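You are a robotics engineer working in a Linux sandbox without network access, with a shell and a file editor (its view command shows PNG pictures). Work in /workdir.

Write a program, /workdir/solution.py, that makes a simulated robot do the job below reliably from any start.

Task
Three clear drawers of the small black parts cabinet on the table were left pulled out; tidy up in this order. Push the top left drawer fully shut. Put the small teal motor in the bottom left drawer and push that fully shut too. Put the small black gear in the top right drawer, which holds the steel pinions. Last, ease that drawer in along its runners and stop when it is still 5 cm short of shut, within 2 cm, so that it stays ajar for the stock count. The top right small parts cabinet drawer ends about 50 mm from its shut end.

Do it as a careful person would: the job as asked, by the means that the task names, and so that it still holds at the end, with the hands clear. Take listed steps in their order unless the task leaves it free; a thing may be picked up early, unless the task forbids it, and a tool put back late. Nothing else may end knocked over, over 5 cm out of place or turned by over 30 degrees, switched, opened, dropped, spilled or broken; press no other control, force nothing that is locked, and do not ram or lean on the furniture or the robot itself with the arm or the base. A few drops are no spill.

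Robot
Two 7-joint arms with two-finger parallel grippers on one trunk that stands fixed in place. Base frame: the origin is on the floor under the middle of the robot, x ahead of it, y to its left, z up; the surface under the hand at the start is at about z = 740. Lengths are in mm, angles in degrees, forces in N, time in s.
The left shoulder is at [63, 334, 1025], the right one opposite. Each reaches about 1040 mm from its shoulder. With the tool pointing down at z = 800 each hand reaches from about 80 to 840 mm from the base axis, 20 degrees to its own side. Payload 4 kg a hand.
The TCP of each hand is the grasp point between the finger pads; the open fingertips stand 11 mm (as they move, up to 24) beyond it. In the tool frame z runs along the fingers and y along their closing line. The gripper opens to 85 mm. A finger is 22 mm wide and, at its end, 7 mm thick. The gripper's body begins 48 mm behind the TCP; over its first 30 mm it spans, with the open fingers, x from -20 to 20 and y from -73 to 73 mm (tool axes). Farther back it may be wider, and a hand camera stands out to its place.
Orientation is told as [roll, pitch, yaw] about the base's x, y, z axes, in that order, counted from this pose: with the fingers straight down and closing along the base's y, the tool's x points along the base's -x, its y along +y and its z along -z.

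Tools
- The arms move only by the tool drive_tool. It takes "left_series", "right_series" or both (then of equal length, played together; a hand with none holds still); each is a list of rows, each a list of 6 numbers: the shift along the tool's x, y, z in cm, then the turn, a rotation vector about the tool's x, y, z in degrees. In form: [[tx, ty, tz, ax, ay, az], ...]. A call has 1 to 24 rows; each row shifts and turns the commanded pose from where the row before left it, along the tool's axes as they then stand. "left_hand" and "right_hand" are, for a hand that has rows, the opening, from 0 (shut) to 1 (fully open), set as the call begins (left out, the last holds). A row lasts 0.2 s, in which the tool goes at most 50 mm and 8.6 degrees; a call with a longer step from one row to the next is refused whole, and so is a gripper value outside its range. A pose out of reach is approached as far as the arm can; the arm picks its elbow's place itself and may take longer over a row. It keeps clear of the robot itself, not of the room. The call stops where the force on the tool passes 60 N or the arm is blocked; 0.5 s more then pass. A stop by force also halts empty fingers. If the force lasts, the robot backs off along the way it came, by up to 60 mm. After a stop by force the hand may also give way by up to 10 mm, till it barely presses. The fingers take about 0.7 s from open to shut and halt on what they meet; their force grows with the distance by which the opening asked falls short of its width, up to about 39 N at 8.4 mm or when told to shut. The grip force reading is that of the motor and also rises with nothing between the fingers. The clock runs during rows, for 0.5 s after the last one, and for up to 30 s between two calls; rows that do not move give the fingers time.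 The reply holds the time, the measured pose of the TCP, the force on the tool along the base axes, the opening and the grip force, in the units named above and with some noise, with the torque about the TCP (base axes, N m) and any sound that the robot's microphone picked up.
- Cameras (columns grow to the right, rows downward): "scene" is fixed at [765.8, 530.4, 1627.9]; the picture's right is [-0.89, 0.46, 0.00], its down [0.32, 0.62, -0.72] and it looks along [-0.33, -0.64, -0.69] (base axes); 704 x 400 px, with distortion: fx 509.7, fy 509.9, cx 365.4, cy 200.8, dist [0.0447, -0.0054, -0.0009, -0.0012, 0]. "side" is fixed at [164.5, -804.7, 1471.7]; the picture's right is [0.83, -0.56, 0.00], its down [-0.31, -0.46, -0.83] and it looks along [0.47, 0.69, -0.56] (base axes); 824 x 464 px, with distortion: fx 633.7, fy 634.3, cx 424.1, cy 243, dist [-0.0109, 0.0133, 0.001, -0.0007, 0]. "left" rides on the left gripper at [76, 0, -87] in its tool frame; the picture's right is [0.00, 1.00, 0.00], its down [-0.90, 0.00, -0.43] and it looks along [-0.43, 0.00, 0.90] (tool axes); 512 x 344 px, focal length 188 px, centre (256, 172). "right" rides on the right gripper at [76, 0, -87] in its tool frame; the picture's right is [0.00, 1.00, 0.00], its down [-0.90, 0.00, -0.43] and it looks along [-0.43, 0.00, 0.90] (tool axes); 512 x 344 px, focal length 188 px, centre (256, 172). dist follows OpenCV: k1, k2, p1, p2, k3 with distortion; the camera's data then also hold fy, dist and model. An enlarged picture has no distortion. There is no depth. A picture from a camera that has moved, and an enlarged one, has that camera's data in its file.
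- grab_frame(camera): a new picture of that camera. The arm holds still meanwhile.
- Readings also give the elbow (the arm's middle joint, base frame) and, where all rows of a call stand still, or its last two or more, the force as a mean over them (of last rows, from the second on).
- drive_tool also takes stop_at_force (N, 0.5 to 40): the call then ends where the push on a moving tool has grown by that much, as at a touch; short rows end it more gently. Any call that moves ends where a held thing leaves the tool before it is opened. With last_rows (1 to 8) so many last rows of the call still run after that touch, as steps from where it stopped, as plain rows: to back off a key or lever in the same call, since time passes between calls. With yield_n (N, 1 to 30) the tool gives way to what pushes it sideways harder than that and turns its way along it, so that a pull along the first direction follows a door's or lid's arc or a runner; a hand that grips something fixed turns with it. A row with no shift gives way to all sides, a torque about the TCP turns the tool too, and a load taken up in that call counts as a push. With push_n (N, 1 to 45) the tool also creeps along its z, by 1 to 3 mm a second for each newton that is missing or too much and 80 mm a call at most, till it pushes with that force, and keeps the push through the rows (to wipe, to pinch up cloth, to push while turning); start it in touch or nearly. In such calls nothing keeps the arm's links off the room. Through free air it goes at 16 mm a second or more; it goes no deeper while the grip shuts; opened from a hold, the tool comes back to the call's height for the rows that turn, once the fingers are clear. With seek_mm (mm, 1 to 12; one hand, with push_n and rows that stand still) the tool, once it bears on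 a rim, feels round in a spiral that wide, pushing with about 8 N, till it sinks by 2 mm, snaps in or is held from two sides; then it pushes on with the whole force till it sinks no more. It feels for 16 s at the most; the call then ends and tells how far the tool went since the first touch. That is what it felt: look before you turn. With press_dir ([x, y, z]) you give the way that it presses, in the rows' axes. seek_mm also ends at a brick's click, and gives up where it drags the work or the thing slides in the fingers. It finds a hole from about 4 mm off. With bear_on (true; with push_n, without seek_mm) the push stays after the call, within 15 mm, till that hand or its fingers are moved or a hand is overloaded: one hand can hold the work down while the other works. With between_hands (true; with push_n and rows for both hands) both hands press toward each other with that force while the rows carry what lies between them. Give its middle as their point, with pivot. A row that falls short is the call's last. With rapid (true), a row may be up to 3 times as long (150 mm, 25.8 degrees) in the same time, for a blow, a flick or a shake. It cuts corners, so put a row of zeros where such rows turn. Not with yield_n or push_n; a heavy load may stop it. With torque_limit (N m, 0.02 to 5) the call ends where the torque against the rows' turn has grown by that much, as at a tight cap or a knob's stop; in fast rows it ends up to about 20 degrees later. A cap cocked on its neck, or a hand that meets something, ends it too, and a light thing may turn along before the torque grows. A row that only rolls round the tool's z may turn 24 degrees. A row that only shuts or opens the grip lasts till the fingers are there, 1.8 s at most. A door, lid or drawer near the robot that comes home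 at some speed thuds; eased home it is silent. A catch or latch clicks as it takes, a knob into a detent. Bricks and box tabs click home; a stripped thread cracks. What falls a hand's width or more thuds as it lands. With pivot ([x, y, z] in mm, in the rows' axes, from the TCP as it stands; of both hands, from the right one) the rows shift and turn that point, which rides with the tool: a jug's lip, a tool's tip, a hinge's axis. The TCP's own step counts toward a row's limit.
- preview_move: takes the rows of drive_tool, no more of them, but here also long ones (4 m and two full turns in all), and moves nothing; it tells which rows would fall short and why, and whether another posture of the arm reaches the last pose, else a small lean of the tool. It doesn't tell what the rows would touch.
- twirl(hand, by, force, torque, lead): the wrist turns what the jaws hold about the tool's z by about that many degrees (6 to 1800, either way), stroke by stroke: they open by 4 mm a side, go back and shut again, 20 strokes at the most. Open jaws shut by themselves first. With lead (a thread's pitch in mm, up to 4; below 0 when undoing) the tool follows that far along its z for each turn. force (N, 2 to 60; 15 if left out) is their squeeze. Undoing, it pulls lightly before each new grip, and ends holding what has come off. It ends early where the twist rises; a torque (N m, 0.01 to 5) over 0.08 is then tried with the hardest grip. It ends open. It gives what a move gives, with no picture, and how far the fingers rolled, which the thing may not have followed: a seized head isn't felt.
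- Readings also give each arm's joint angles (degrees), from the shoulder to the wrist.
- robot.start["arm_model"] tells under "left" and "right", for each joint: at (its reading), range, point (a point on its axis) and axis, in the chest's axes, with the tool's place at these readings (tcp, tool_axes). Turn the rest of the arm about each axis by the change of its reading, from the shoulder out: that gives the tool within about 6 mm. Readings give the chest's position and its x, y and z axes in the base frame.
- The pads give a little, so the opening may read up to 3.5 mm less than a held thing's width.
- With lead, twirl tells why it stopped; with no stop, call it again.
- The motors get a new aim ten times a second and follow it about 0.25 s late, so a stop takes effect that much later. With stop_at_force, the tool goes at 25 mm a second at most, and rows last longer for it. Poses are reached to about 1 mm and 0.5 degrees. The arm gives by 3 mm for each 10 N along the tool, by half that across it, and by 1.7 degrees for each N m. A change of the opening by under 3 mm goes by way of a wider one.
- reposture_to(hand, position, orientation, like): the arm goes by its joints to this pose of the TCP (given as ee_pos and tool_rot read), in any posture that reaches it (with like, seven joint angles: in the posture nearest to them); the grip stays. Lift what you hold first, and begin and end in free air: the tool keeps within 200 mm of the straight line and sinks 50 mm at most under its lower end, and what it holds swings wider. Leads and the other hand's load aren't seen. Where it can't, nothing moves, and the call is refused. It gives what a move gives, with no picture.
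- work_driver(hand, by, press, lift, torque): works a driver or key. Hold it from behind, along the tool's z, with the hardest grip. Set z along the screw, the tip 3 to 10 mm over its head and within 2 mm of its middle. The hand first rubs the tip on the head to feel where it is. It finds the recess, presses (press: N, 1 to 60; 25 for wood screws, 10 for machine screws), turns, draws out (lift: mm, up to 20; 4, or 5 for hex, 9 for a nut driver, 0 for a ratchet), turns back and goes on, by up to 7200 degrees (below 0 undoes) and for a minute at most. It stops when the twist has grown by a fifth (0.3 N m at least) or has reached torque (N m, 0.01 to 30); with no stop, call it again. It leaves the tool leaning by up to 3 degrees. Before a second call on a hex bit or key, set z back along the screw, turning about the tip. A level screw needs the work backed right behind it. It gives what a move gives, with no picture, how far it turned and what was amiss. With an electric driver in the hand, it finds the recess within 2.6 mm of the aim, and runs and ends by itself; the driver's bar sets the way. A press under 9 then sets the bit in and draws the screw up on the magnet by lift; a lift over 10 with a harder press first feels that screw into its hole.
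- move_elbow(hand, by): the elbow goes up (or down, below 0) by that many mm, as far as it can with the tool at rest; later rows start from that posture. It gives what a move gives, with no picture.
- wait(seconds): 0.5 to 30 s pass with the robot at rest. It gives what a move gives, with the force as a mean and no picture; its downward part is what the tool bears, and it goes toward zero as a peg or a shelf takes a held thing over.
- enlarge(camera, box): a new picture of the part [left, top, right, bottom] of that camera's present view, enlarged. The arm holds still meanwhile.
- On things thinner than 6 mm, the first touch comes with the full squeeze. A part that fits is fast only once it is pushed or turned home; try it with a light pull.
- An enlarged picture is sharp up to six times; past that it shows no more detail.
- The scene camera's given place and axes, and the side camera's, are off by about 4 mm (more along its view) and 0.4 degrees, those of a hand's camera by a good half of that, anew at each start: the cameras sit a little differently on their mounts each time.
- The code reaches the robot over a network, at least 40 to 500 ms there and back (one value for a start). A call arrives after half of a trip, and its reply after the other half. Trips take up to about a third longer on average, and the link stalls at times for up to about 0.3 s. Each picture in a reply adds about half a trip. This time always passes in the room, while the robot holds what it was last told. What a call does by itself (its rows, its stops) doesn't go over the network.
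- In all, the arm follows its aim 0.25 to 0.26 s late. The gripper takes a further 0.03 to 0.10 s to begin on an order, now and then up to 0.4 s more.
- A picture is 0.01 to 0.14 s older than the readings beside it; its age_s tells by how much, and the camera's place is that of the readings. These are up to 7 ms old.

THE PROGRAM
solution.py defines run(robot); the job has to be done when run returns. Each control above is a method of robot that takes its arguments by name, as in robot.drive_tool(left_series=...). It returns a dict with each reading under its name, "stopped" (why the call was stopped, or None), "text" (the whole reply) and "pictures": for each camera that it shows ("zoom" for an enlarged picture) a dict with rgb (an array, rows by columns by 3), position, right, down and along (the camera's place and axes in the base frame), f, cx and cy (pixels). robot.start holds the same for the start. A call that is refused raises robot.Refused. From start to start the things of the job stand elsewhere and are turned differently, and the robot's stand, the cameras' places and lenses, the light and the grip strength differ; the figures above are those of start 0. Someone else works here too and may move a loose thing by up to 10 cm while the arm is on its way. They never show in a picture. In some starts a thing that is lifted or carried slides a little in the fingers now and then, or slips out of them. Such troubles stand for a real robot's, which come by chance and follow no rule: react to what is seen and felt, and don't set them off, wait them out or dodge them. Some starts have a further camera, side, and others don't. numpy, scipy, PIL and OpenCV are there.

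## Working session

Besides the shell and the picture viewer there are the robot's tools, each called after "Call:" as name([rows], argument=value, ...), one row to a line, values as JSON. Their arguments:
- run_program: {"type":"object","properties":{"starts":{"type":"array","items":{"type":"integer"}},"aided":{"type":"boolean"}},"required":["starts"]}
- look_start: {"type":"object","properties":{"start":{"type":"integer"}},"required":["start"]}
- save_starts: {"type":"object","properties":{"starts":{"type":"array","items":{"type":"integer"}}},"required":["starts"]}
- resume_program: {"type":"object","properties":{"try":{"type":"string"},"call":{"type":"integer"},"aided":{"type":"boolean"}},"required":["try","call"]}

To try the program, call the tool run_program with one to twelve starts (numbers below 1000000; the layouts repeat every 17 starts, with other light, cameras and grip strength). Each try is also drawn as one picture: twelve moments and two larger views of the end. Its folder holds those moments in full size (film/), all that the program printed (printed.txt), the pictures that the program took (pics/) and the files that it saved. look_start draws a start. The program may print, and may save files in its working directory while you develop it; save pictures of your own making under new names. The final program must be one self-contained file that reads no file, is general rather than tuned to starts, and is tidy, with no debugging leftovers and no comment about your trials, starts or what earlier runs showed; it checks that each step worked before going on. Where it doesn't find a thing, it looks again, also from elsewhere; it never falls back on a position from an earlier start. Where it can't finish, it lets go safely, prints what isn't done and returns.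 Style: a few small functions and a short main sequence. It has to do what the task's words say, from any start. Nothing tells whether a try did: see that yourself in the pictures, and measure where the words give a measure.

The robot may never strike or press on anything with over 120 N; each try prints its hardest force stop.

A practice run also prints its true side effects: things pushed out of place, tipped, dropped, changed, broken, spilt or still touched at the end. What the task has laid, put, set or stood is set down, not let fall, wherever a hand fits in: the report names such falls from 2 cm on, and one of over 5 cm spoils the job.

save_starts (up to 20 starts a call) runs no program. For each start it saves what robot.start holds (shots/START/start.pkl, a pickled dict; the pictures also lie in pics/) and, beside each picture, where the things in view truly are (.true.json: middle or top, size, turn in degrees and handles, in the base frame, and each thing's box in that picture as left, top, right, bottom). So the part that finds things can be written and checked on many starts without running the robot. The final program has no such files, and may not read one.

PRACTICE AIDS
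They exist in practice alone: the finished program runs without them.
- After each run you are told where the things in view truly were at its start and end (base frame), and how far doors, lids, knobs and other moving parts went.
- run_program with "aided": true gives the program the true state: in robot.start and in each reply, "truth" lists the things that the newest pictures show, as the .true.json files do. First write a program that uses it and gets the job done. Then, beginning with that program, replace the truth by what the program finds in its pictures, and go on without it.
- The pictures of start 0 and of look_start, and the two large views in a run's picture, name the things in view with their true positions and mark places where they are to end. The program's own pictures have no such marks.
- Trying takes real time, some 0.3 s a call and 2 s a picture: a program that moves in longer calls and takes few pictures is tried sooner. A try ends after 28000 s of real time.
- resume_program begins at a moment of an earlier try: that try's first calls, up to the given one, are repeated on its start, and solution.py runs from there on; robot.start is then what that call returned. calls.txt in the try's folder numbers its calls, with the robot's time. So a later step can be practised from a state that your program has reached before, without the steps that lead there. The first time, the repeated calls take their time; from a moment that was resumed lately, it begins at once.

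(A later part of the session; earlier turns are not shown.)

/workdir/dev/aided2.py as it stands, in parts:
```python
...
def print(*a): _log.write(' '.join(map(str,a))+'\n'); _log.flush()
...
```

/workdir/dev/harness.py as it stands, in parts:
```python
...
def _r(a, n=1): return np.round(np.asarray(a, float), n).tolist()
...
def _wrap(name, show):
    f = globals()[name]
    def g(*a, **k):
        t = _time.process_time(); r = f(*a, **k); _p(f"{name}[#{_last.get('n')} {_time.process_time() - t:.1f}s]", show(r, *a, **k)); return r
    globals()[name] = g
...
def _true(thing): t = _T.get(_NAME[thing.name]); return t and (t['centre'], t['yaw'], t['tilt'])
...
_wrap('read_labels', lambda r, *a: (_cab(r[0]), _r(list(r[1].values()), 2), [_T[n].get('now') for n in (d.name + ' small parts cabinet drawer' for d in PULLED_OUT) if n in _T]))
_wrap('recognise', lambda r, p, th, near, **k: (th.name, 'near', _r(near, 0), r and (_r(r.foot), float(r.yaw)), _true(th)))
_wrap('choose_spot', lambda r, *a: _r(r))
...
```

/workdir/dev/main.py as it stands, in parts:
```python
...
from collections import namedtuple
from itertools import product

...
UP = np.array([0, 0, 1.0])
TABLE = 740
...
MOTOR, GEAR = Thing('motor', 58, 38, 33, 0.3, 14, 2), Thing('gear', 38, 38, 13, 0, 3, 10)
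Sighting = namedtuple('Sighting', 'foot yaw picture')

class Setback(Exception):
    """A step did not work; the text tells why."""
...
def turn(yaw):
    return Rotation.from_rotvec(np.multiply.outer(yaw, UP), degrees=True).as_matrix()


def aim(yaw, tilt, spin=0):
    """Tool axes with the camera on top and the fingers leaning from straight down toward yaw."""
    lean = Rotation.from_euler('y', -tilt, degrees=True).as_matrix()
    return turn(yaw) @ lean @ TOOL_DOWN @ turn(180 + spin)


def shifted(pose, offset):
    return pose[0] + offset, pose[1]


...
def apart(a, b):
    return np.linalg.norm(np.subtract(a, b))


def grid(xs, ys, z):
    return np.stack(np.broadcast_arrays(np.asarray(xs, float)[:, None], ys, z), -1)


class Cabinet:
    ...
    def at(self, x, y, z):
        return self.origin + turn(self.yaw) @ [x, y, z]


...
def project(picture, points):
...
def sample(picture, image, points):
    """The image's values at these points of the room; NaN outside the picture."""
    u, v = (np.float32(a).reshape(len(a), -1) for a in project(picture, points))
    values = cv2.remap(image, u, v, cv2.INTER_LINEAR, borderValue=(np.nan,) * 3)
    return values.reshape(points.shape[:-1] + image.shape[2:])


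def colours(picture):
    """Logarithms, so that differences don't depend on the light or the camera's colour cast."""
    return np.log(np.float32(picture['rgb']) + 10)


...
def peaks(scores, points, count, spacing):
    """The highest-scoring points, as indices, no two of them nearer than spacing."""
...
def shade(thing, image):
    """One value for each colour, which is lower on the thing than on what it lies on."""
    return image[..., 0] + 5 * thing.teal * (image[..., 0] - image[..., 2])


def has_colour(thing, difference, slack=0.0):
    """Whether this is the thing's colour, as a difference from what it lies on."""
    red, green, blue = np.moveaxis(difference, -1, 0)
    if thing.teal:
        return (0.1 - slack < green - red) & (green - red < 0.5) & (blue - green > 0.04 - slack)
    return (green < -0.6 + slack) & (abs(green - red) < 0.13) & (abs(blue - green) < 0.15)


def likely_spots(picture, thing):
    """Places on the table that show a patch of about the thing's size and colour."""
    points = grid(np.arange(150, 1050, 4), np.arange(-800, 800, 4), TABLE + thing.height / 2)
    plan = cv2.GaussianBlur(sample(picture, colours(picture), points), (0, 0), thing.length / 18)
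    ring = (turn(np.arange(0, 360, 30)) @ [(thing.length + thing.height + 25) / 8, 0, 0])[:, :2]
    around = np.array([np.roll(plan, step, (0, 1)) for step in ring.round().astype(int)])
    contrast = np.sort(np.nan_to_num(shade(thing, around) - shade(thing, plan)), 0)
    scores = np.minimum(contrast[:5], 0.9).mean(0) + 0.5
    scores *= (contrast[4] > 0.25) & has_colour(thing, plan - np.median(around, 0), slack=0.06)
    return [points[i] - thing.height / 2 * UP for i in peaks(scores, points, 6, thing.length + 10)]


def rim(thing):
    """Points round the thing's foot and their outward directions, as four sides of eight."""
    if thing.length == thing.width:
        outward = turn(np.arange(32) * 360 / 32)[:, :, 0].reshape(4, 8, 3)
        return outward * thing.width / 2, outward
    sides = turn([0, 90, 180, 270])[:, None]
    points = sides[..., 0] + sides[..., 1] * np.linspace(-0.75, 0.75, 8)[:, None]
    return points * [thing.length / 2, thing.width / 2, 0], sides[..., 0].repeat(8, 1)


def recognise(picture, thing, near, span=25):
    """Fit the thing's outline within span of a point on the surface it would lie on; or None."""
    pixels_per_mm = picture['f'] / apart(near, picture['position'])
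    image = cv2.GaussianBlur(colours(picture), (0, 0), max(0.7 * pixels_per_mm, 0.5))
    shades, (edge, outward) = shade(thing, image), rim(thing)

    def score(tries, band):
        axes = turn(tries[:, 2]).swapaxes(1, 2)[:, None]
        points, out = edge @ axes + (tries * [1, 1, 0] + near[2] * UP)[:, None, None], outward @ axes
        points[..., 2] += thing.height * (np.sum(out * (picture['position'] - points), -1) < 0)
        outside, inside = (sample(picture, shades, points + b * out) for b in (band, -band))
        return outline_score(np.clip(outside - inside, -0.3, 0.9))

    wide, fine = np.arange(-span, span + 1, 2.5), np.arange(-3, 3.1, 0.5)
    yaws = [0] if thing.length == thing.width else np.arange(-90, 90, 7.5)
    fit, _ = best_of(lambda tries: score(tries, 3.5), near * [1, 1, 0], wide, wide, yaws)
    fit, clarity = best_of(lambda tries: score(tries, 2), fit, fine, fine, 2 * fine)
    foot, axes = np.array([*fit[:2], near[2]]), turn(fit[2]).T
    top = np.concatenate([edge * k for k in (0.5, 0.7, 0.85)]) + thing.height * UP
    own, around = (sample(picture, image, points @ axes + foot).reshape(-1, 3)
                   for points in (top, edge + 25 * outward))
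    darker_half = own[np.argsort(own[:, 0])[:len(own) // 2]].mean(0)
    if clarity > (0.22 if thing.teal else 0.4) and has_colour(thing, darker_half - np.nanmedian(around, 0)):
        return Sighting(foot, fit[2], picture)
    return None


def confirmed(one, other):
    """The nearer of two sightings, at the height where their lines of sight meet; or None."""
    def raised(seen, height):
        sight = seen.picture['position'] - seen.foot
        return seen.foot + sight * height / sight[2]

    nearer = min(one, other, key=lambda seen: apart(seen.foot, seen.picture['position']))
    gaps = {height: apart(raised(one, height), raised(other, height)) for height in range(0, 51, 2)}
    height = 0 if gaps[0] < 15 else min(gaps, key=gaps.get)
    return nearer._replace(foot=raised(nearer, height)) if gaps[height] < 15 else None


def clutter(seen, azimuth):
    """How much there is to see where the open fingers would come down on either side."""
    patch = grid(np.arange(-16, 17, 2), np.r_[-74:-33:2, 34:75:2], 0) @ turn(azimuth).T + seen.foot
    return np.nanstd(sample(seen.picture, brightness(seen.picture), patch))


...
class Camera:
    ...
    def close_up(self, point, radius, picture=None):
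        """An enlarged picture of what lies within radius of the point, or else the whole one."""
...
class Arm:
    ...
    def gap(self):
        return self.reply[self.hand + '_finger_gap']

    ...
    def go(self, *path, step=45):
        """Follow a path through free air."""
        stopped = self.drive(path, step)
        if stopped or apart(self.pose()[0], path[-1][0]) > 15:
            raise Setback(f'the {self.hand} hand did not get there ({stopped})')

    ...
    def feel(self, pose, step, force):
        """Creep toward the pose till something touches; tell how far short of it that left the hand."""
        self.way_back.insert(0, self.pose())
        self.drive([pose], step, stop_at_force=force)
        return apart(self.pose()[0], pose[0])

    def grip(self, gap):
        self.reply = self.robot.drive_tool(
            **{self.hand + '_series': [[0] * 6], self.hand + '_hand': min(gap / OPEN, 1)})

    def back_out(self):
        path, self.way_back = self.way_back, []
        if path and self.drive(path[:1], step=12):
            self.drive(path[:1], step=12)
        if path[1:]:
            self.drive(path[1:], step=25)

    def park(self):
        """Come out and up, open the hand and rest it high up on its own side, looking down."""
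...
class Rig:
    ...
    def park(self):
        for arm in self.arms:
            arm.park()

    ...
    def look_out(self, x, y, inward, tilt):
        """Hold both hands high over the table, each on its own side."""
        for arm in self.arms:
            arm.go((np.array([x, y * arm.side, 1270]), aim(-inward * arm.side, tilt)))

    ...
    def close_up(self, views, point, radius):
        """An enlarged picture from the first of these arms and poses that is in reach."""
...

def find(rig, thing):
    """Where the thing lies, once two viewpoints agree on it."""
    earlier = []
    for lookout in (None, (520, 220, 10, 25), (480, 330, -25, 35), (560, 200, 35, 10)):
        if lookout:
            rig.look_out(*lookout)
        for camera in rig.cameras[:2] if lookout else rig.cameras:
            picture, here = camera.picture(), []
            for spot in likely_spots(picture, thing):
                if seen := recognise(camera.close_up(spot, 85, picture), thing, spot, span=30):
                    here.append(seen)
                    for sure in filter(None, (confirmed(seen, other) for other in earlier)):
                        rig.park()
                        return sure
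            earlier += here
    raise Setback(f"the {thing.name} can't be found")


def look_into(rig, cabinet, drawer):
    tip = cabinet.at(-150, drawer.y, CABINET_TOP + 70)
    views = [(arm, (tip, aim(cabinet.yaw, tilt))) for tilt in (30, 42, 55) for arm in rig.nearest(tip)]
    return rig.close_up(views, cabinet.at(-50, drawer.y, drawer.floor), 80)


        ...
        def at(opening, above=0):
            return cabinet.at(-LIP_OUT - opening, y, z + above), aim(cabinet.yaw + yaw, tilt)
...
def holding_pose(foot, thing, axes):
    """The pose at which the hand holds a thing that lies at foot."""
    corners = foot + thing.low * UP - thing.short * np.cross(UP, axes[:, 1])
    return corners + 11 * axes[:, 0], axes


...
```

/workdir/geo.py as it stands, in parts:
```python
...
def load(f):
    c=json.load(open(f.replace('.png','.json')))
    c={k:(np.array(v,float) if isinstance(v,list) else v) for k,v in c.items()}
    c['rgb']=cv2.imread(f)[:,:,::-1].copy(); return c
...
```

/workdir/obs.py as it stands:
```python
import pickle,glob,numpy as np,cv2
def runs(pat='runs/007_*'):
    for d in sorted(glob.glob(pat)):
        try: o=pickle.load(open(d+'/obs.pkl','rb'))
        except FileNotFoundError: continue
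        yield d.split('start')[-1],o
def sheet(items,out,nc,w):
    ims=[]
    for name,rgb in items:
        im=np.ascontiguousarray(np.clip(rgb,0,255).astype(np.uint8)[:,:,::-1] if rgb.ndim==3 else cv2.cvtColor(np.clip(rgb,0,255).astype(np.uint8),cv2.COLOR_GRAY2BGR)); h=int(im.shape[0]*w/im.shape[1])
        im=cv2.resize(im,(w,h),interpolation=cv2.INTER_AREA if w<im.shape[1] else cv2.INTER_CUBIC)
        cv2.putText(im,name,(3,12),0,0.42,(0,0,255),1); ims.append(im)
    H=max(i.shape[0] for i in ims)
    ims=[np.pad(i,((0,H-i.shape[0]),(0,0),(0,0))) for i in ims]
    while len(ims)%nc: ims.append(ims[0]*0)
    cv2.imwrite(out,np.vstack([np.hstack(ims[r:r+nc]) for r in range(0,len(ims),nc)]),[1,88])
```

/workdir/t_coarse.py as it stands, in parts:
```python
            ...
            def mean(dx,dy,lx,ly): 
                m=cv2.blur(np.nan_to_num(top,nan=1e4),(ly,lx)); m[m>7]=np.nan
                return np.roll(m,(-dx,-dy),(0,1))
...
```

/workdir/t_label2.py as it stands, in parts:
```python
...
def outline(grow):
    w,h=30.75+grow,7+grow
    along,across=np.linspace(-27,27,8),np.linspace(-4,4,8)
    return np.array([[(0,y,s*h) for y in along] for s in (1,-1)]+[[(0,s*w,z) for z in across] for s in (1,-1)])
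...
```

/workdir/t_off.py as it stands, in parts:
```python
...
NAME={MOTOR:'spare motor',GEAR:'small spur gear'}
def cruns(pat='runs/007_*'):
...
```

```bash
cd /workdir && cat > t_spots2.py <<'E'
from t_off import *
from geo import load
import main
def spots(picture, thing, extra, blur, k, n=12):
    points = grid(np.arange(150, 1050, 4), np.arange(-800, 800, 4), TABLE + thing.height / 2)
    plan = cv2.GaussianBlur(sample(picture, colours(picture), points), (0, 0), thing.length / blur)
    ring = (turn(np.arange(0, 360, 30)) @ [(thing.length + thing.height + extra) / 8, 0, 0])[:, :2]
    around = np.array([np.roll(plan, step, (0, 1)) for step in ring.round().astype(int)])
    contrast = np.sort(np.nan_to_num(shade(thing, around) - shade(thing, plan)), 0)
    scores = np.minimum(contrast[k[0]:k[1]], 0.9).mean(0)
    scores *= (contrast[4] > 0.2) & has_colour(thing, plan - np.sort(around, 0)[8], slack=0.06)
    return [points[i] - thing.height / 2 * UP for i in peaks(scores, points, n, thing.length + 10)]
data=[]
for s,o in cruns():
    for th,n in NAME.items():
        for b in o['obs']:
            if b['tag']=='park' and n in b['truth']: data.append((th,b['pic'],b['truth'][n]['centre'][:2]))
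hard=[(GEAR,load(f'runs/008_start34/pics/{f}.png'),(647,-409)) for f in ['163_right','175_scene','192_right','204_right','217_right']]
def rank(th,p,c,*a):
    return next((i for i,q in enumerate(spots(p,th,*a)) if apart(q[:2],c)<30),-1)
for a in [(25,18,(0,5)),(8,18,(0,5)),(8,30,(0,5)),(8,30,(2,6)),(8,30,(0,12)),(0,30,(0,12)),(0,30,(2,8))]:
    print(a,'hard',[rank(*d,*a) for d in hard])
    for th in (MOTOR,GEAR): print('   ',th.name,''.join('-' if (r:=rank(*d,*a))<0 else '%x'%r for d in data if d[0]==th))
E
python t_spots2.py
```

```text
(25, 18, (0, 5)) hard [-1, 2, -1, -1, -1]
    motor 0031100000000000000100-0000-0-0-0001000-
    gear 0000000000000000020-00-1000-0-0000040101
(8, 18, (0, 5)) hard [11, 1, -1, 10, -1]
    motor 003100000000000000000060000-0-0-0000000-
    gear 0000000000000000000-00-4000-0-0000030000
(8, 30, (0, 5)) hard [-1, 4, -1, -1, -1]
    motor 001100000100000000000150000-0-0-0001000-
    gear 0000000000000000000a00-2000-0-0000040000
(8, 30, (2, 6)) hard [-1, 4, -1, -1, -1]
    motor 000100000001001000110030000-1-0-0000000-
    gear 0201020001010000010b01-1000-0b0000030100
(8, 30, (0, 12)) hard [-1, 4, -1, 10, -1]
    motor 000100000100000000000130000-0-0-0001000-
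    gear 0000000000000000000-00-1000-090000030000
(0, 30, (0, 12)) hard [-1, 4, -1, 7, 10]
    motor 000100000100000000000120000-0-1-0001000-
    gear 0001102200000001000-00-1000-080000040100
(0, 30, (2, 8)) hard [-1, 2, -1, 8, 8]
    motor 001100000000001000010010000-0-0-0000000-
    gear 0001132000000000000-01-1000-070000040100
```

```bash
cd /workdir && python - <<'E'
s=open('dev/main.py').read()
a=s.index('def likely_spots'); b=s.index('def rim(')
s=s[:a]+s[b:]
s=s.replace("Sighting = namedtuple('Sighting', 'foot yaw picture')","Sighting = namedtuple('Sighting', 'foot yaw clarity picture')")
s=s.replace('''def recognise(picture, thing, near, span=25):
    """Fit the thing's outline within span of a point on the surface it would lie on; or None."""
''','''def fit_outline(picture, thing, near, span):
    """The thing's best fit within span of a point on the surface that it would lie on."""
''')
a=s.index("    if clarity > (0.22 if thing.teal"); b=s.index('def confirmed')
s=s[:a]+'''    right_colour = has_colour(thing, darker_half - np.nanpercentile(around, 70, axis=0))
    return Sighting(foot, fit[2], clarity * right_colour, picture)


def recognise(picture, thing, near, span=25):
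    seen = fit_outline(picture, thing, near, span)
    return seen if seen.clarity > (0.22 if thing.teal else 0.4) else None


def likely_spots(picture, thing):
    """Places on the table that show a patch of about the thing's size, colour and outline."""
    points = grid(np.arange(150, 1050, 4), np.arange(-800, 800, 4), TABLE)
    plan = sample(picture, colours(picture), points + thing.height / 2 * UP)
    plan = cv2.GaussianBlur(plan, (0, 0), thing.length / 18)
    ring = (turn(np.arange(0, 360, 30)) @ [(thing.length + thing.height + 8) / 8, 0, 0])[:, :2]
    around = np.array([np.roll(plan, step, (0, 1)) for step in ring.round().astype(int)])
    contrast = np.sort(np.nan_to_num(shade(thing, around) - shade(thing, plan)), 0)
    scores = np.minimum(contrast[:6], 0.9).mean(0) * (contrast[4] > 0.2)
    scores *= has_colour(thing, plan - np.sort(around, 0)[8], slack=0.06)
    fits = [fit_outline(picture, thing, points[i], 15) for i in peaks(scores, points, 30, thing.length)]
    return [fit.foot for fit in sorted(fits, key=lambda fit: -fit.clarity)[:4] if fit.clarity > 0.1]


'''+s[b:]
open('dev/main.py','w').write(s)
E
cat > t_spots2.py <<'E'
from t_off import *
from geo import load
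data=[]
for s,o in cruns():
    for th,n in NAME.items():
        for b in o['obs']:
            if b['tag']=='park' and n in b['truth']: data.append((th,b['pic'],b['truth'][n]['centre'][:2]))
hard=[(GEAR,load(f'runs/008_start34/pics/{f}.png'),(647,-409)) for f in ['163_right','175_scene','192_right','204_right','217_right']]
def rank(th,p,c):
    S=likely_spots(p,th)
    return next((i for i,q in enumerate(S) if apart(q[:2],c)<30),-1),len(S)
t=time.time()
print('hard',[rank(*d) for d in hard],[round(float(fit_outline(p,th,np.array([*c,740.]),15).clarity),2) for th,p,c in hard],time.time()-t)
for th in (MOTOR,GEAR):
    R=[rank(*d) for d in data if d[0]==th]
    print('   ',th.name,''.join('-' if r<0 else '%x'%r for r,n in R),''.join(str(n) for r,n in R))
    print([round(float(fit_outline(p,th,np.array([*c,740.]),15).clarity),2) for t,p,c in data if t==th])
E
python t_spots2.py
```

```text
hard [(0, 4), (0, 4), (0, 4), (0, 4), (0, 4)] [0.45, 0.37, 0.46, 0.39, 0.45] 1.7849609851837158
    motor 000000000000000000000000000-0-000000000- 1114111211311111111111211110101111111110
[0.16, 0.28, 0.21, 0.57, 0.23, 0.35, 0.49, 0.37, 0.42, 0.42, 0.41, 0.57, 0.32, 0.32, 0.55, 0.46, 0.3, 0.33, 0.47, 0.4, 0.33, 0.53, 0.34, 0.37, 0.43, 0.34, 0.43, 0.0, 0.38, 0.0, 0.48, 0.46, 0.4, 0.35, 0.4, 0.24, 0.31, 0.33, 0.46, 0.0]
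    gear 0000000000000000000200-0000-0-0000010000 4444444444444444444444444444444444444444
[0.62, 0.8, 0.77, 0.81, 0.53, 0.55, 0.9, 0.82, 0.89, 0.77, 0.83, 0.85, 0.81, 0.56, 0.89, 0.88, 0.57, 0.81, 0.82, 0.22, 0.73, 0.77, 0.0, 0.31, 0.78, 0.89, 0.78, 0.0, 0.66, 0.33, 0.9, 0.76, 0.85, 0.79, 0.78, 0.23, 0.59, 0.63, 0.9, 0.73]
```

```bash
cd /workdir && cat > t_false.py <<'E'
from t_off import *
from geo import load
import collections
for th,n in NAME.items():
  rows=[]
  for s,o in cruns():
    c,yaw=o['cab']
    for b in o['obs']:
        if b['tag'] in('park','survey') and n in b['truth']:
            for q in likely_spots(b['pic'],th):
                if apart(q[:2],b['truth'][n]['centre'][:2])>30:
                    f=fit_outline(b['pic'],th,q,10)
                    if f.clarity>(0.15 if th.teal else 0.3): rows.append((round(float(f.clarity),2),s,b['tag'],b['cam'],(turn(-yaw)@(q-c)).round()[:2].tolist(),b['pic'],q))
  rows.sort(key=lambda r:-r[0]); print(th.name,len(rows))
  for r in rows[:24]: print('  ',r[:5])
  items=[]
  for r in rows[:24]:
      u,v=project(r[5],r[6]+7*UP); h=r[5]['f']*70/apart(r[6],r[5]['position'])
      items.append((f'{r[0]} {r[3]}',cv2.getRectSubPix(r[5]['rgb'],(int(2*h),int(2*h)),(float(u),float(v)))))
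  if items: sheet(items,f'v/false_{th.name}.jpg',8,150)
E
python t_false.py
```

```text
motor 18
   (0.26, '32', 'survey', 'left', [-171.0, 995.0])
   (0.24, '19', 'park', 'side', [-32.0, 850.0])
   (0.24, '19', 'park', 'side', [14.0, 281.0])
   (0.24, '19', 'survey', 'side', [-32.0, 850.0])
   (0.23, '21', 'park', 'scene', [-154.0, 229.0])
   (0.19, '21', 'park', 'scene', [-66.0, 228.0])
   (0.19, '32', 'survey', 'side', [-177.0, 1000.0])
   (0.18, '23', 'survey', 'left', [-99.0, 864.0])
   (0.18, '27', 'survey', 'right', [-190.0, -296.0])
   (0.17, '19', 'park', 'side', [-94.0, 895.0])
   (0.17, '19', 'survey', 'left', [-104.0, 860.0])
   (0.17, '19', 'survey', 'right', [-36.0, 854.0])
   (0.17, '20', 'park', 'side', [-32.0, 865.0])
   (0.17, '27', 'survey', 'right', [24.0, -684.0])
   (0.17, '30', 'survey', 'left', [20.0, 1023.0])
   (0.16, '32', 'survey', 'left', [24.0, 1023.0])
   (0.15, '23', 'survey', 'left', [-96.0, 708.0])
   (0.15, '32', 'survey', 'side', [-112.0, 800.0])
gear 37
   (0.42, '33', 'survey', 'left', [-22.0, 916.0])
   (0.4, '21', 'survey', 'side', [-526.0, 266.0])
   (0.4, '30', 'survey', 'left', [-18.0, 922.0])
   (0.4, '31', 'park', 'left', [-393.0, -457.0])
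   (0.39, '19', 'survey', 'left', [-20.0, 931.0])
   (0.39, '21', 'survey', 'scene', [-434.0, -252.0])
   (0.39, '31', 'survey', 'left', [-390.0, -502.0])
   (0.38, '31', 'park', 'left', [-542.0, -456.0])
   (0.36, '19', 'park', 'left', [-310.0, -82.0])
   (0.36, '19', 'park', 'scene', [-674.0, 128.0])
   (0.36, '27', 'survey', 'scene', [-392.0, -6.0])
   (0.36, '32', 'survey', 'scene', [-466.0, 282.0])
   (0.35, '21', 'park', 'scene', [-310.0, -85.0])
   (0.35, '21', 'survey', 'scene', [-309.0, -85.0])
   (0.35, '23', 'park', 'left', [-308.0, -84.0])
   (0.34, '20', 'park', 'left', [-312.0, -79.0])
   (0.34, '20', 'park', 'left', [-304.0, -80.0])
   (0.34, '30', 'survey', 'left', [-308.0, -86.0])
   (0.34, '31', 'park', 'right', [-459.0, -211.0])
   (0.33, '21', 'survey', 'side', [-558.0, 99.0])
   (0.33, '32', 'survey', 'left', [-14.0, 922.0])
   (0.33, '32', 'survey', 'left', [-302.0, -89.0])
   (0.32, '20', 'park', 'left', [-488.0, -231.0])
   (0.32, '31', 'park', 'left', [-429.0, -457.0])
```

View /workdir/v/false_gear.jpg

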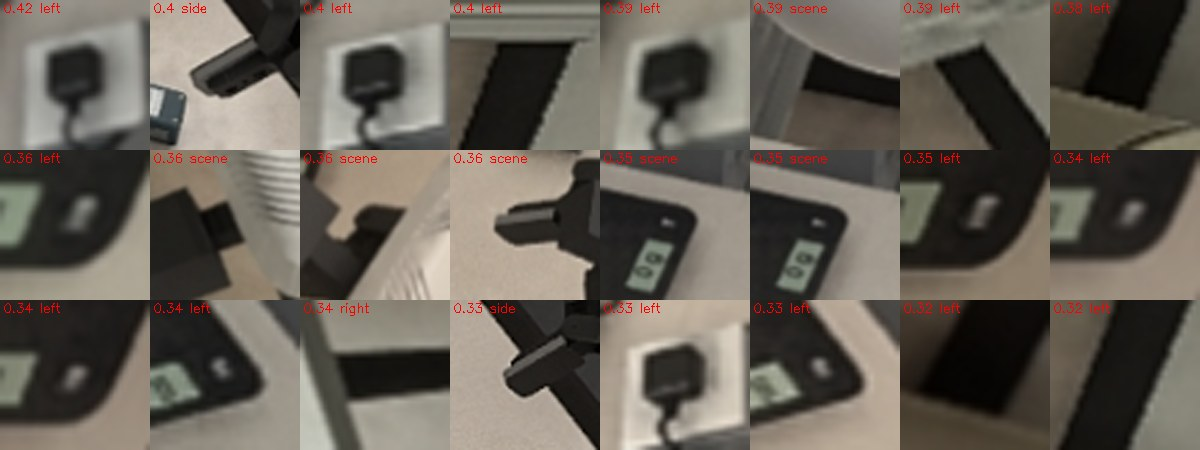

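```bash
cd /workdir && python - <<'E'
s=open('dev/main.py').read()
a=s.index('def find(rig'); b=s.index('def look_into(')
s=s[:a]+'''def find(rig, thing):
    """Where the thing lies: the clearest sighting that a second viewpoint agrees with."""
    sightings = []
    for lookout in (None, (520, 220, 10, 25), (480, 330, -25, 35), (560, 200, 35, 10)):
        if lookout:
            rig.look_out(*lookout)
        for camera in rig.cameras[:2] if lookout else rig.cameras:
            picture = camera.picture()
            sightings += filter(None, (recognise(camera.close_up(spot, 85, picture), thing, spot)
                                       for spot in likely_spots(picture, thing)))
        if sure := list(filter(None, starmap(confirmed, combinations(sightings, 2)))):
            rig.park()
            return max(sure, key=lambda seen: seen.clarity)
    raise Setback(f"the {thing.name} can't be found")


'''+s[b:]
s=s.replace("from itertools import product","from itertools import combinations, product, starmap")
a=s.index('def confirmed('); b=s.index('def clutter(')
s=s[:a]+'''def confirmed(one, other):
    """The nearer of two sightings, at the height where their lines of sight meet; or None."""
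    def raised(seen, height):
        sight = seen.picture['position'] - seen.foot
        return seen.foot + sight * height / sight[2]

    gaps = {height: apart(raised(one, height), raised(other, height)) for height in range(0, 51, 2)}
    height = 0 if gaps[0] < 15 else min(gaps, key=gaps.get)
    if gaps[height] > 15 or apart(one.picture['position'], other.picture['position']) < 150:
        return None
    nearer = min(one, other, key=lambda seen: apart(seen.foot, seen.picture['position']))
    return nearer._replace(foot=raised(nearer, height), clarity=one.clarity + other.clarity)


'''+s[b:]
s=s.replace("[:4] if fit.clarity > 0.1]","[:3] if fit.clarity > 0.1]")
open('dev/main.py','w').write(s)
h=open('dev/harness.py').read()
h=h.replace("_wrap('recognise', lambda r, p, th, near, **k: (th.name, 'near', _r(near, 0), r and (_r(r.foot), float(r.yaw)), _true(th)))",
"""_rec = open('rec.pkl', 'wb')
def _show_rec(r, p, th, near, span=25):
    _pickle.dump((dict(p), th.name, near, span, _true(th)), _rec); _rec.flush(); f = fit_outline(p, th, near, span)
    return th.name, 'near', _r(near, 0), 'YES' if r else 'no', _r(f.foot), float(f.yaw), round(float(f.clarity), 2), _true(th)
_wrap('recognise', _show_rec)""")
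open('dev/harness.py','w').write(h)
open('dev/inject.py','w').write('''

# ---- practice only: let go of each thing once at an awkward place
_PLACES = {'motor': [(-230, 0, 24), (-250, 92, 3), (-250, 180, 70), (-300, 97, 110), (-220, 100, 100), (-160, 85, 90)],
           'gear': [(-220, -20, 24), (-352, 0, 2), (-215, -40, 255), (-390, -17, 112), (-300, -30, 185), (-220, 86, 22)]}
_done = set(); _carry = carry; _put = put
def put(rig, cabinet, thing, drawer):
    _last['cab'] = cabinet; return _put(rig, cabinet, thing, drawer)
def carry(arm, thing, gripped, path):
    if thing.name in _done: return _carry(arm, thing, gripped, path)
    _done.add(thing.name); cab = _last['cab']
    k = _KEY[(int(round(cab.origin[0] / 50)), int(round(cab.origin[1] / 50 + 0.6)))] if _KEY else int(abs(arm.robot.start['left_ee_pos'][0]) * 10) % 6
    x, y, z = _PLACES[thing.name][k]
    pose = holding_pose(cab.at(x, y, z), thing, aim(cab.yaw - 10, np.degrees(np.arccos(-gripped[1][2, 2]))))
    arm.way_back = []
    arm.go(shifted(gripped, 90 * UP), shifted(pose, max(100 - z, 5) * UP), step=30); arm.feel(pose, 4, 4)
    arm.grip(arm.gap() + 12); arm.back_out()
    raise Setback(f'INJECTED {thing.name} {k} {(x, y, z)}')
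_KEY = {(17, -5): 0, (19, -1): 1, (18, -2): 2, (16, -2): 3, (17, 3): 4, (19, -9): 5}
''')
E
cat dev/main.py dev/harness.py dev/inject.py > solution.py; python -c "import solution" ; rm -f log.txt rec.pkl
```

```text
(no output)
```

Call:
run_program(starts=[51,52,53,54,56,60], aided=true)

```text
start 51: the program ran to its end; ended at 463 s after 364 calls; force stops 0; side effects: none; picture: runs/010_start51/film.png
truly, at the start (base frame, mm): top left small parts cabinet drawer middle [820.0, -223.0, 925.0], slid to 80.0 (shut 0.0, open 117.0); spare motor middle [415.0, 153.0, 756.0], turned -9.0 degrees; bottom left small parts cabinet drawer inside top [791.0, -223.0, 752.0], turned -90.0 degrees; bottom left small parts cabinet drawer middle [790.0, -223.0, 770.0], slid to 110.0 (shut 0.0, open 117.0); small spur gear middle [361.0, -146.0, 746.0], turned -40.0 degrees; top right small parts cabinet drawer inside top [791.0, -337.0, 906.0], turned -90.0 degrees; top right small parts cabinet drawer middle [790.0, -337.0, 925.0], slid to 110.0 (shut 0.0, open 117.0); nylon spacer middle [545.0, 90.0, 749.0], turned -90.0 degrees; nylon spacer middle [570.0, 130.0, 749.0], turned -90.0 degrees
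truly, at the end (base frame, mm): top left small parts cabinet drawer middle [900.0, -223.0, 925.0], slid to -0.0 (shut 0.0, open 117.0); spare motor middle [605.0, -283.0, 774.0], turned -100.0 degrees; bottom left small parts cabinet drawer inside top [791.0, -223.0, 752.0], turned -90.0 degrees; bottom left small parts cabinet drawer middle [790.0, -223.0, 770.0], slid to 110.0 (shut 0.0, open 117.0); small spur gear middle [361.0, -146.0, 746.0], turned -40.0 degrees; top right small parts cabinet drawer inside top [791.0, -337.0, 906.0], turned -90.0 degrees; top right small parts cabinet drawer middle [790.0, -337.0, 925.0], slid to 110.0 (shut 0.0, open 117.0)
truly, parts that move: top left small parts cabinet drawer slides from 0 (shut) to 117 (open) mm: 80 at the start, -0 to 80 on the way, -0 at the end; bottom left small parts cabinet drawer slides from 0 (shut) to 117 (open) mm: 110 at the start, 110 to 110 on the way, 110 at the end; top right small parts cabinet drawer slides from 0 (shut) to 117 (open) mm: 110 at the start, 110 to 110 on the way, 110 at the end; parts scale tare button slides from 0 (shut) to 2 (open) mm: -0 at the start, -0 to -0 on the way, -0 at the end; middle left small parts cabinet drawer slides from 0 (shut) to 117 (open) mm: 0 at the start, 0 to 0 on the way, 0 at the end; light switch rocker turns from -7 (shut) to 7 (open) degrees: 7 at the start, 7 to 7 on the way, 7 at the end; inflator switch turns from -10 (shut) to 10 (open) degrees: -10 at the start, -10 to -10 on the way, -10 at the end
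Stopped: the motor is not in the bottom left drawer (the motor is not where it was). Not done: put the motor in the bottom left drawer; shut the bottom left drawer; put the gear in the top right drawer; leave the top right drawer ajar

start 52: the program ran to its end; ended at 357 s after 246 calls; force stops 0; side effects: none; picture: runs/010_start52/film.png
truly, at the start (base frame, mm): top left small parts cabinet drawer middle [920.0, -23.0, 925.0], slid to 80.0 (shut 0.0, open 117.0); spare motor middle [460.0, 239.0, 756.0], turned 89.0 degrees; bottom left small parts cabinet drawer inside top [891.0, -23.0, 752.0], turned -90.0 degrees; bottom left small parts cabinet drawer middle [890.0, -23.0, 770.0], slid to 110.0 (shut 0.0, open 117.0); small spur gear middle [578.0, 51.0, 746.0], turned -109.0 degrees; top right small parts cabinet drawer inside top [891.0, -137.0, 906.0], turned -90.0 degrees; top right small parts cabinet drawer middle [890.0, -137.0, 925.0], slid to 110.0 (shut 0.0, open 117.0)
truly, at the end (base frame, mm): top left small parts cabinet drawer middle [1000.0, -23.0, 925.0], slid to -0.0 (shut 0.0, open 117.0); spare motor middle [986.0, -27.0, 768.0], turned 73.0 degrees; bottom left small parts cabinet drawer middle [1000.0, -23.0, 770.0], slid to -0.0 (shut 0.0, open 117.0); small spur gear middle [965.0, -150.0, 913.0], turned -148.0 degrees; top right small parts cabinet drawer inside top [952.0, -137.0, 906.0], turned -90.0 degrees; top right small parts cabinet drawer middle [950.0, -137.0, 925.0], slid to 49.9 (shut 0.0, open 117.0)
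truly, parts that move: top left small parts cabinet drawer slides from 0 (shut) to 117 (open) mm: 80 at the start, -0 to 80 on the way, -0 at the end; bottom left small parts cabinet drawer slides from 0 (shut) to 117 (open) mm: 110 at the start, -0 to 110 on the way, -0 at the end; top right small parts cabinet drawer slides from 0 (shut) to 117 (open) mm: 110 at the start, 49.9 to 110 on the way, 49.9 at the end; parts scale tare button slides from 0 (shut) to 2 (open) mm: -0 at the start, -0 to -0 on the way, -0 at the end; middle left small parts cabinet drawer slides from 0 (shut) to 117 (open) mm: 0 at the start, 0 to 0 on the way, 0 at the end; light switch rocker turns from -7 (shut) to 7 (open) degrees: 7 at the start, 7 to 7 on the way, 7 at the end; bottom right small parts cabinet drawer slides from 0 (shut) to 117 (open) mm: 0 at the start, 0 to 0 on the way, 0 at the end; middle right small parts cabinet drawer slides from 0 (shut) to 117 (open) mm: 0 at the start, 0 to 0 on the way, 0 at the end
Done; the top right drawer is open by 50 mm.

start 53: the program ran to its end; ended at 375 s after 283 calls; force stops 0; side effects: none; picture: runs/010_start53/film.png
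truly, at the start (base frame, mm): top left small parts cabinet drawer middle [870.0, -73.0, 925.0], slid to 80.0 (shut 0.0, open 117.0); spare motor middle [326.0, 60.0, 756.0], turned 83.0 degrees; bottom left small parts cabinet drawer inside top [841.0, -73.0, 752.0], turned -90.0 degrees; bottom left small parts cabinet drawer middle [840.0, -73.0, 770.0], slid to 110.0 (shut 0.0, open 117.0); small spur gear middle [541.0, 120.0, 746.0], turned 85.0 degrees; top right small parts cabinet drawer inside top [841.0, -187.0, 906.0], turned -90.0 degrees; top right small parts cabinet drawer middle [840.0, -187.0, 925.0], slid to 110.0 (shut 0.0, open 117.0)
truly, at the end (base frame, mm): top left small parts cabinet drawer middle [950.0, -73.0, 925.0], slid to -0.0 (shut 0.0, open 117.0); spare motor middle [326.0, 60.0, 756.0], turned 83.0 degrees; bottom left small parts cabinet drawer inside top [841.0, -73.0, 752.0], turned -90.0 degrees; bottom left small parts cabinet drawer middle [840.0, -73.0, 770.0], slid to 110.0 (shut 0.0, open 117.0); small spur gear middle [541.0, 120.0, 746.0], turned 85.0 degrees; top right small parts cabinet drawer inside top [841.0, -187.0, 906.0], turned -90.0 degrees; top right small parts cabinet drawer middle [840.0, -187.0, 925.0], slid to 110.0 (shut 0.0, open 117.0)
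truly, parts that move: top left small parts cabinet drawer slides from 0 (shut) to 117 (open) mm: 80 at the start, -0 to 80 on the way, -0 at the end; bottom left small parts cabinet drawer slides from 0 (shut) to 117 (open) mm: 110 at the start, 110 to 110 on the way, 110 at the end; top right small parts cabinet drawer slides from 0 (shut) to 117 (open) mm: 110 at the start, 110 to 110 on the way, 110 at the end; parts scale tare button slides from 0 (shut) to 2 (open) mm: -0 at the start, -0 to -0 on the way, -0 at the end; middle left small parts cabinet drawer slides from 0 (shut) to 117 (open) mm: 0 at the start, 0 to 0 on the way, 0 at the end; light switch rocker turns from -7 (shut) to 7 (open) degrees: 7 at the start, 7 to 7 on the way, 7 at the end
Stopped: the motor is not in the bottom left drawer (the motor is not where it was). Not done: put the motor in the bottom left drawer; shut the bottom left drawer; put the gear in the top right drawer; leave the top right drawer ajar

start 54: the program ran to its end; ended at 391 s after 288 calls; force stops 0; side effects: none; picture: runs/010_start54/film.png
truly, at the start (base frame, mm): top left small parts cabinet drawer middle [770.0, -73.0, 925.0], slid to 80.0 (shut 0.0, open 117.0); spare motor middle [382.0, 259.0, 756.0], turned -80.0 degrees; bottom left small parts cabinet drawer inside top [741.0, -73.0, 752.0], turned -90.0 degrees; bottom left small parts cabinet drawer middle [740.0, -73.0, 770.0], slid to 110.0 (shut 0.0, open 117.0); small spur gear middle [346.0, 26.0, 746.0], turned 30.0 degrees; top right small parts cabinet drawer inside top [741.0, -187.0, 906.0], turned -90.0 degrees; top right small parts cabinet drawer middle [740.0, -187.0, 925.0], slid to 110.0 (shut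 0.0, open 117.0); pinion gear middle [693.0, -188.0, 912.0], turned -9.0 degrees; pinion gear middle [696.0, -213.0, 912.0], turned 83.0 degrees; pinion gear middle [698.0, -157.0, 912.0], turned 115.0 degrees; pinion gear middle [723.0, -217.0, 912.0], turned -37.0 degrees; pinion gear middle [727.0, -187.0, 912.0], turned -113.0 degrees; pinion gear middle [728.0, -155.0, 912.0], turned 85.0 degrees; bearing bush middle [724.0, -105.0, 910.0], turned -62.0 degrees; parts scale tare button middle [474.0, -205.0, 759.0], slid to -0.0 (shut 0.0, open 2.0); bearing bush middle [726.0, -70.0, 910.0], turned -134.0 degrees
truly, at the end (base frame, mm): top left small parts cabinet drawer middle [850.0, -73.0, 925.0], slid to -0.0 (shut 0.0, open 117.0); spare motor middle [835.0, -80.0, 768.0], turned 72.0 degrees; bottom left small parts cabinet drawer inside top [852.0, -73.0, 752.0], turned -90.0 degrees; bottom left small parts cabinet drawer middle [850.0, -73.0, 770.0], slid to -0.0 (shut 0.0, open 117.0); small spur gear middle [809.0, -199.0, 918.0], turned -47.0 degrees; top right small parts cabinet drawer inside top [798.0, -187.0, 906.0], turned -90.0 degrees; top right small parts cabinet drawer middle [797.0, -187.0, 925.0], slid to 53.2 (shut 0.0, open 117.0)
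truly, parts that move: top left small parts cabinet drawer slides from 0 (shut) to 117 (open) mm: 80 at the start, -0 to 80 on the way, -0 at the end; bottom left small parts cabinet drawer slides from 0 (shut) to 117 (open) mm: 110 at the start, -0 to 110 on the way, -0 at the end; top right small parts cabinet drawer slides from 0 (shut) to 117 (open) mm: 110 at the start, 53.2 to 110 on the way, 53.2 at the end; parts scale tare button slides from 0 (shut) to 2 (open) mm: -0 at the start, -0 to -0 on the way, -0 at the end; light switch rocker turns from -7 (shut) to 7 (open) degrees: 7 at the start, 7 to 7 on the way, 7 at the end; middle left small parts cabinet drawer slides from 0 (shut) to 117 (open) mm: 0 at the start, 0 to 0 on the way, 0 at the end; middle right small parts cabinet drawer slides from 0 (shut) to 117 (open) mm: 0 at the start, 0 to 0 on the way, 0 at the end; bottom right small parts cabinet drawer slides from 0 (shut) to 117 (open) mm: 0 at the start, 0 to 0 on the way, 0 at the end
Done; the top right drawer is open by 52 mm.

start 56: the program ran to its end; ended at 608 s after 391 calls; force stops 0; side effects: screw box was pushed out of place; spare motor was dropped, not set down; spare motor was let fall 8 cm into its place; picture: runs/010_start56/film.png
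truly, at the start (base frame, mm): top left small parts cabinet drawer middle [820.0, 177.0, 925.0], slid to 80.0 (shut 0.0, open 117.0); spare motor middle [364.0, 512.0, 756.0], turned 53.0 degrees; bottom left small parts cabinet drawer inside top [791.0, 177.0, 752.0], turned -90.0 degrees; bottom left small parts cabinet drawer middle [790.0, 177.0, 770.0], slid to 110.0 (shut 0.0, open 117.0); small spur gear middle [353.0, 213.0, 746.0], turned -42.0 degrees; top right small parts cabinet drawer inside top [791.0, 63.0, 906.0], turned -90.0 degrees; top right small parts cabinet drawer middle [790.0, 63.0, 925.0], slid to 110.0 (shut 0.0, open 117.0); parts scale tare button middle [524.0, 45.0, 759.0], slid to -0.0 (shut 0.0, open 2.0)
truly, at the end (base frame, mm): top left small parts cabinet drawer middle [900.0, 177.0, 925.0], slid to -0.0 (shut 0.0, open 117.0); spare motor middle [607.0, 205.0, 759.0], turned 65.0 degrees; bottom left small parts cabinet drawer inside top [784.0, 177.0, 752.0], turned -90.0 degrees; bottom left small parts cabinet drawer middle [783.0, 177.0, 770.0], slid to 117.0 (shut 0.0, open 117.0); small spur gear middle [353.0, 213.0, 746.0], turned -42.0 degrees; top right small parts cabinet drawer inside top [791.0, 63.0, 906.0], turned -90.0 degrees; top right small parts cabinet drawer middle [790.0, 63.0, 925.0], slid to 110.2 (shut 0.0, open 117.0); hand brush middle [610.0, -450.0, 999.0], turned -90.0 degrees
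truly, parts that move: top left small parts cabinet drawer slides from 0 (shut) to 117 (open) mm: 80 at the start, -0 to 80 on the way, -0 at the end; bottom left small parts cabinet drawer slides from 0 (shut) to 117 (open) mm: 110 at the start, 110 to 117 on the way, 117 at the end; top right small parts cabinet drawer slides from 0 (shut) to 117 (open) mm: 110 at the start, 110 to 110.2 on the way, 110.2 at the end; parts scale tare button slides from 0 (shut) to 2 (open) mm: -0 at the start, -0 to -0 on the way, -0 at the end; middle left small parts cabinet drawer slides from 0 (shut) to 117 (open) mm: 0 at the start, 0 to 0 on the way, -0 at the end; light switch rocker turns from -7 (shut) to 7 (open) degrees: 7 at the start, 7 to 7 on the way, 7 at the end
Stopped: the motor is not in the bottom left drawer (the left hand did not get there (None)). Not done: put the motor in the bottom left drawer; shut the bottom left drawer; put the gear in the top right drawer; leave the top right drawer ajar

start 60: the program ran to its end; ended at 439 s after 305 calls; force stops 0; side effects: none; picture: runs/010_start60/film.png
truly, at the start (base frame, mm): top left small parts cabinet drawer middle [920.0, -423.0, 925.0], slid to 80.0 (shut 0.0, open 117.0); spare motor middle [504.0, -241.0, 756.0], turned -74.0 degrees; bottom left small parts cabinet drawer inside top [891.0, -423.0, 752.0], turned -90.0 degrees; bottom left small parts cabinet drawer middle [890.0, -423.0, 770.0], slid to 110.0 (shut 0.0, open 117.0); small spur gear middle [448.0, -361.0, 746.0], turned -68.0 degrees; top right small parts cabinet drawer inside top [891.0, -537.0, 906.0], turned -90.0 degrees; top right small parts cabinet drawer middle [890.0, -537.0, 925.0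], slid to 110.0 (shut 0.0, open 117.0)
truly, at the end (base frame, mm): top left small parts cabinet drawer middle [1000.0, -423.0, 925.0], slid to -0.0 (shut 0.0, open 117.0); spare motor middle [504.0, -241.0, 756.0], turned -74.0 degrees; bottom left small parts cabinet drawer inside top [891.0, -423.0, 752.0], turned -90.0 degrees; bottom left small parts cabinet drawer middle [890.0, -423.0, 770.0], slid to 110.0 (shut 0.0, open 117.0); small spur gear middle [448.0, -361.0, 746.0], turned -68.0 degrees; top right small parts cabinet drawer inside top [891.0, -537.0, 906.0], turned -90.0 degrees; top right small parts cabinet drawer middle [890.0, -537.0, 925.0], slid to 110.0 (shut 0.0, open 117.0)
truly, parts that move: top left small parts cabinet drawer slides from 0 (shut) to 117 (open) mm: 80 at the start, -0 to 80 on the way, -0 at the end; bottom left small parts cabinet drawer slides from 0 (shut) to 117 (open) mm: 110 at the start, 110 to 110 on the way, 110 at the end; top right small parts cabinet drawer slides from 0 (shut) to 117 (open) mm: 110 at the start, 110 to 110 on the way, 110 at the end; parts scale tare button slides from 0 (shut) to 2 (open) mm: -0 at the start, -0 to -0 on the way, -0 at the end
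Stopped: the motor is not in the bottom left drawer (the motor is not where it was). Not done: put the motor in the bottom left drawer; shut the bottom left drawer; put the gear in the top right drawer; leave the top right drawer ajar
```

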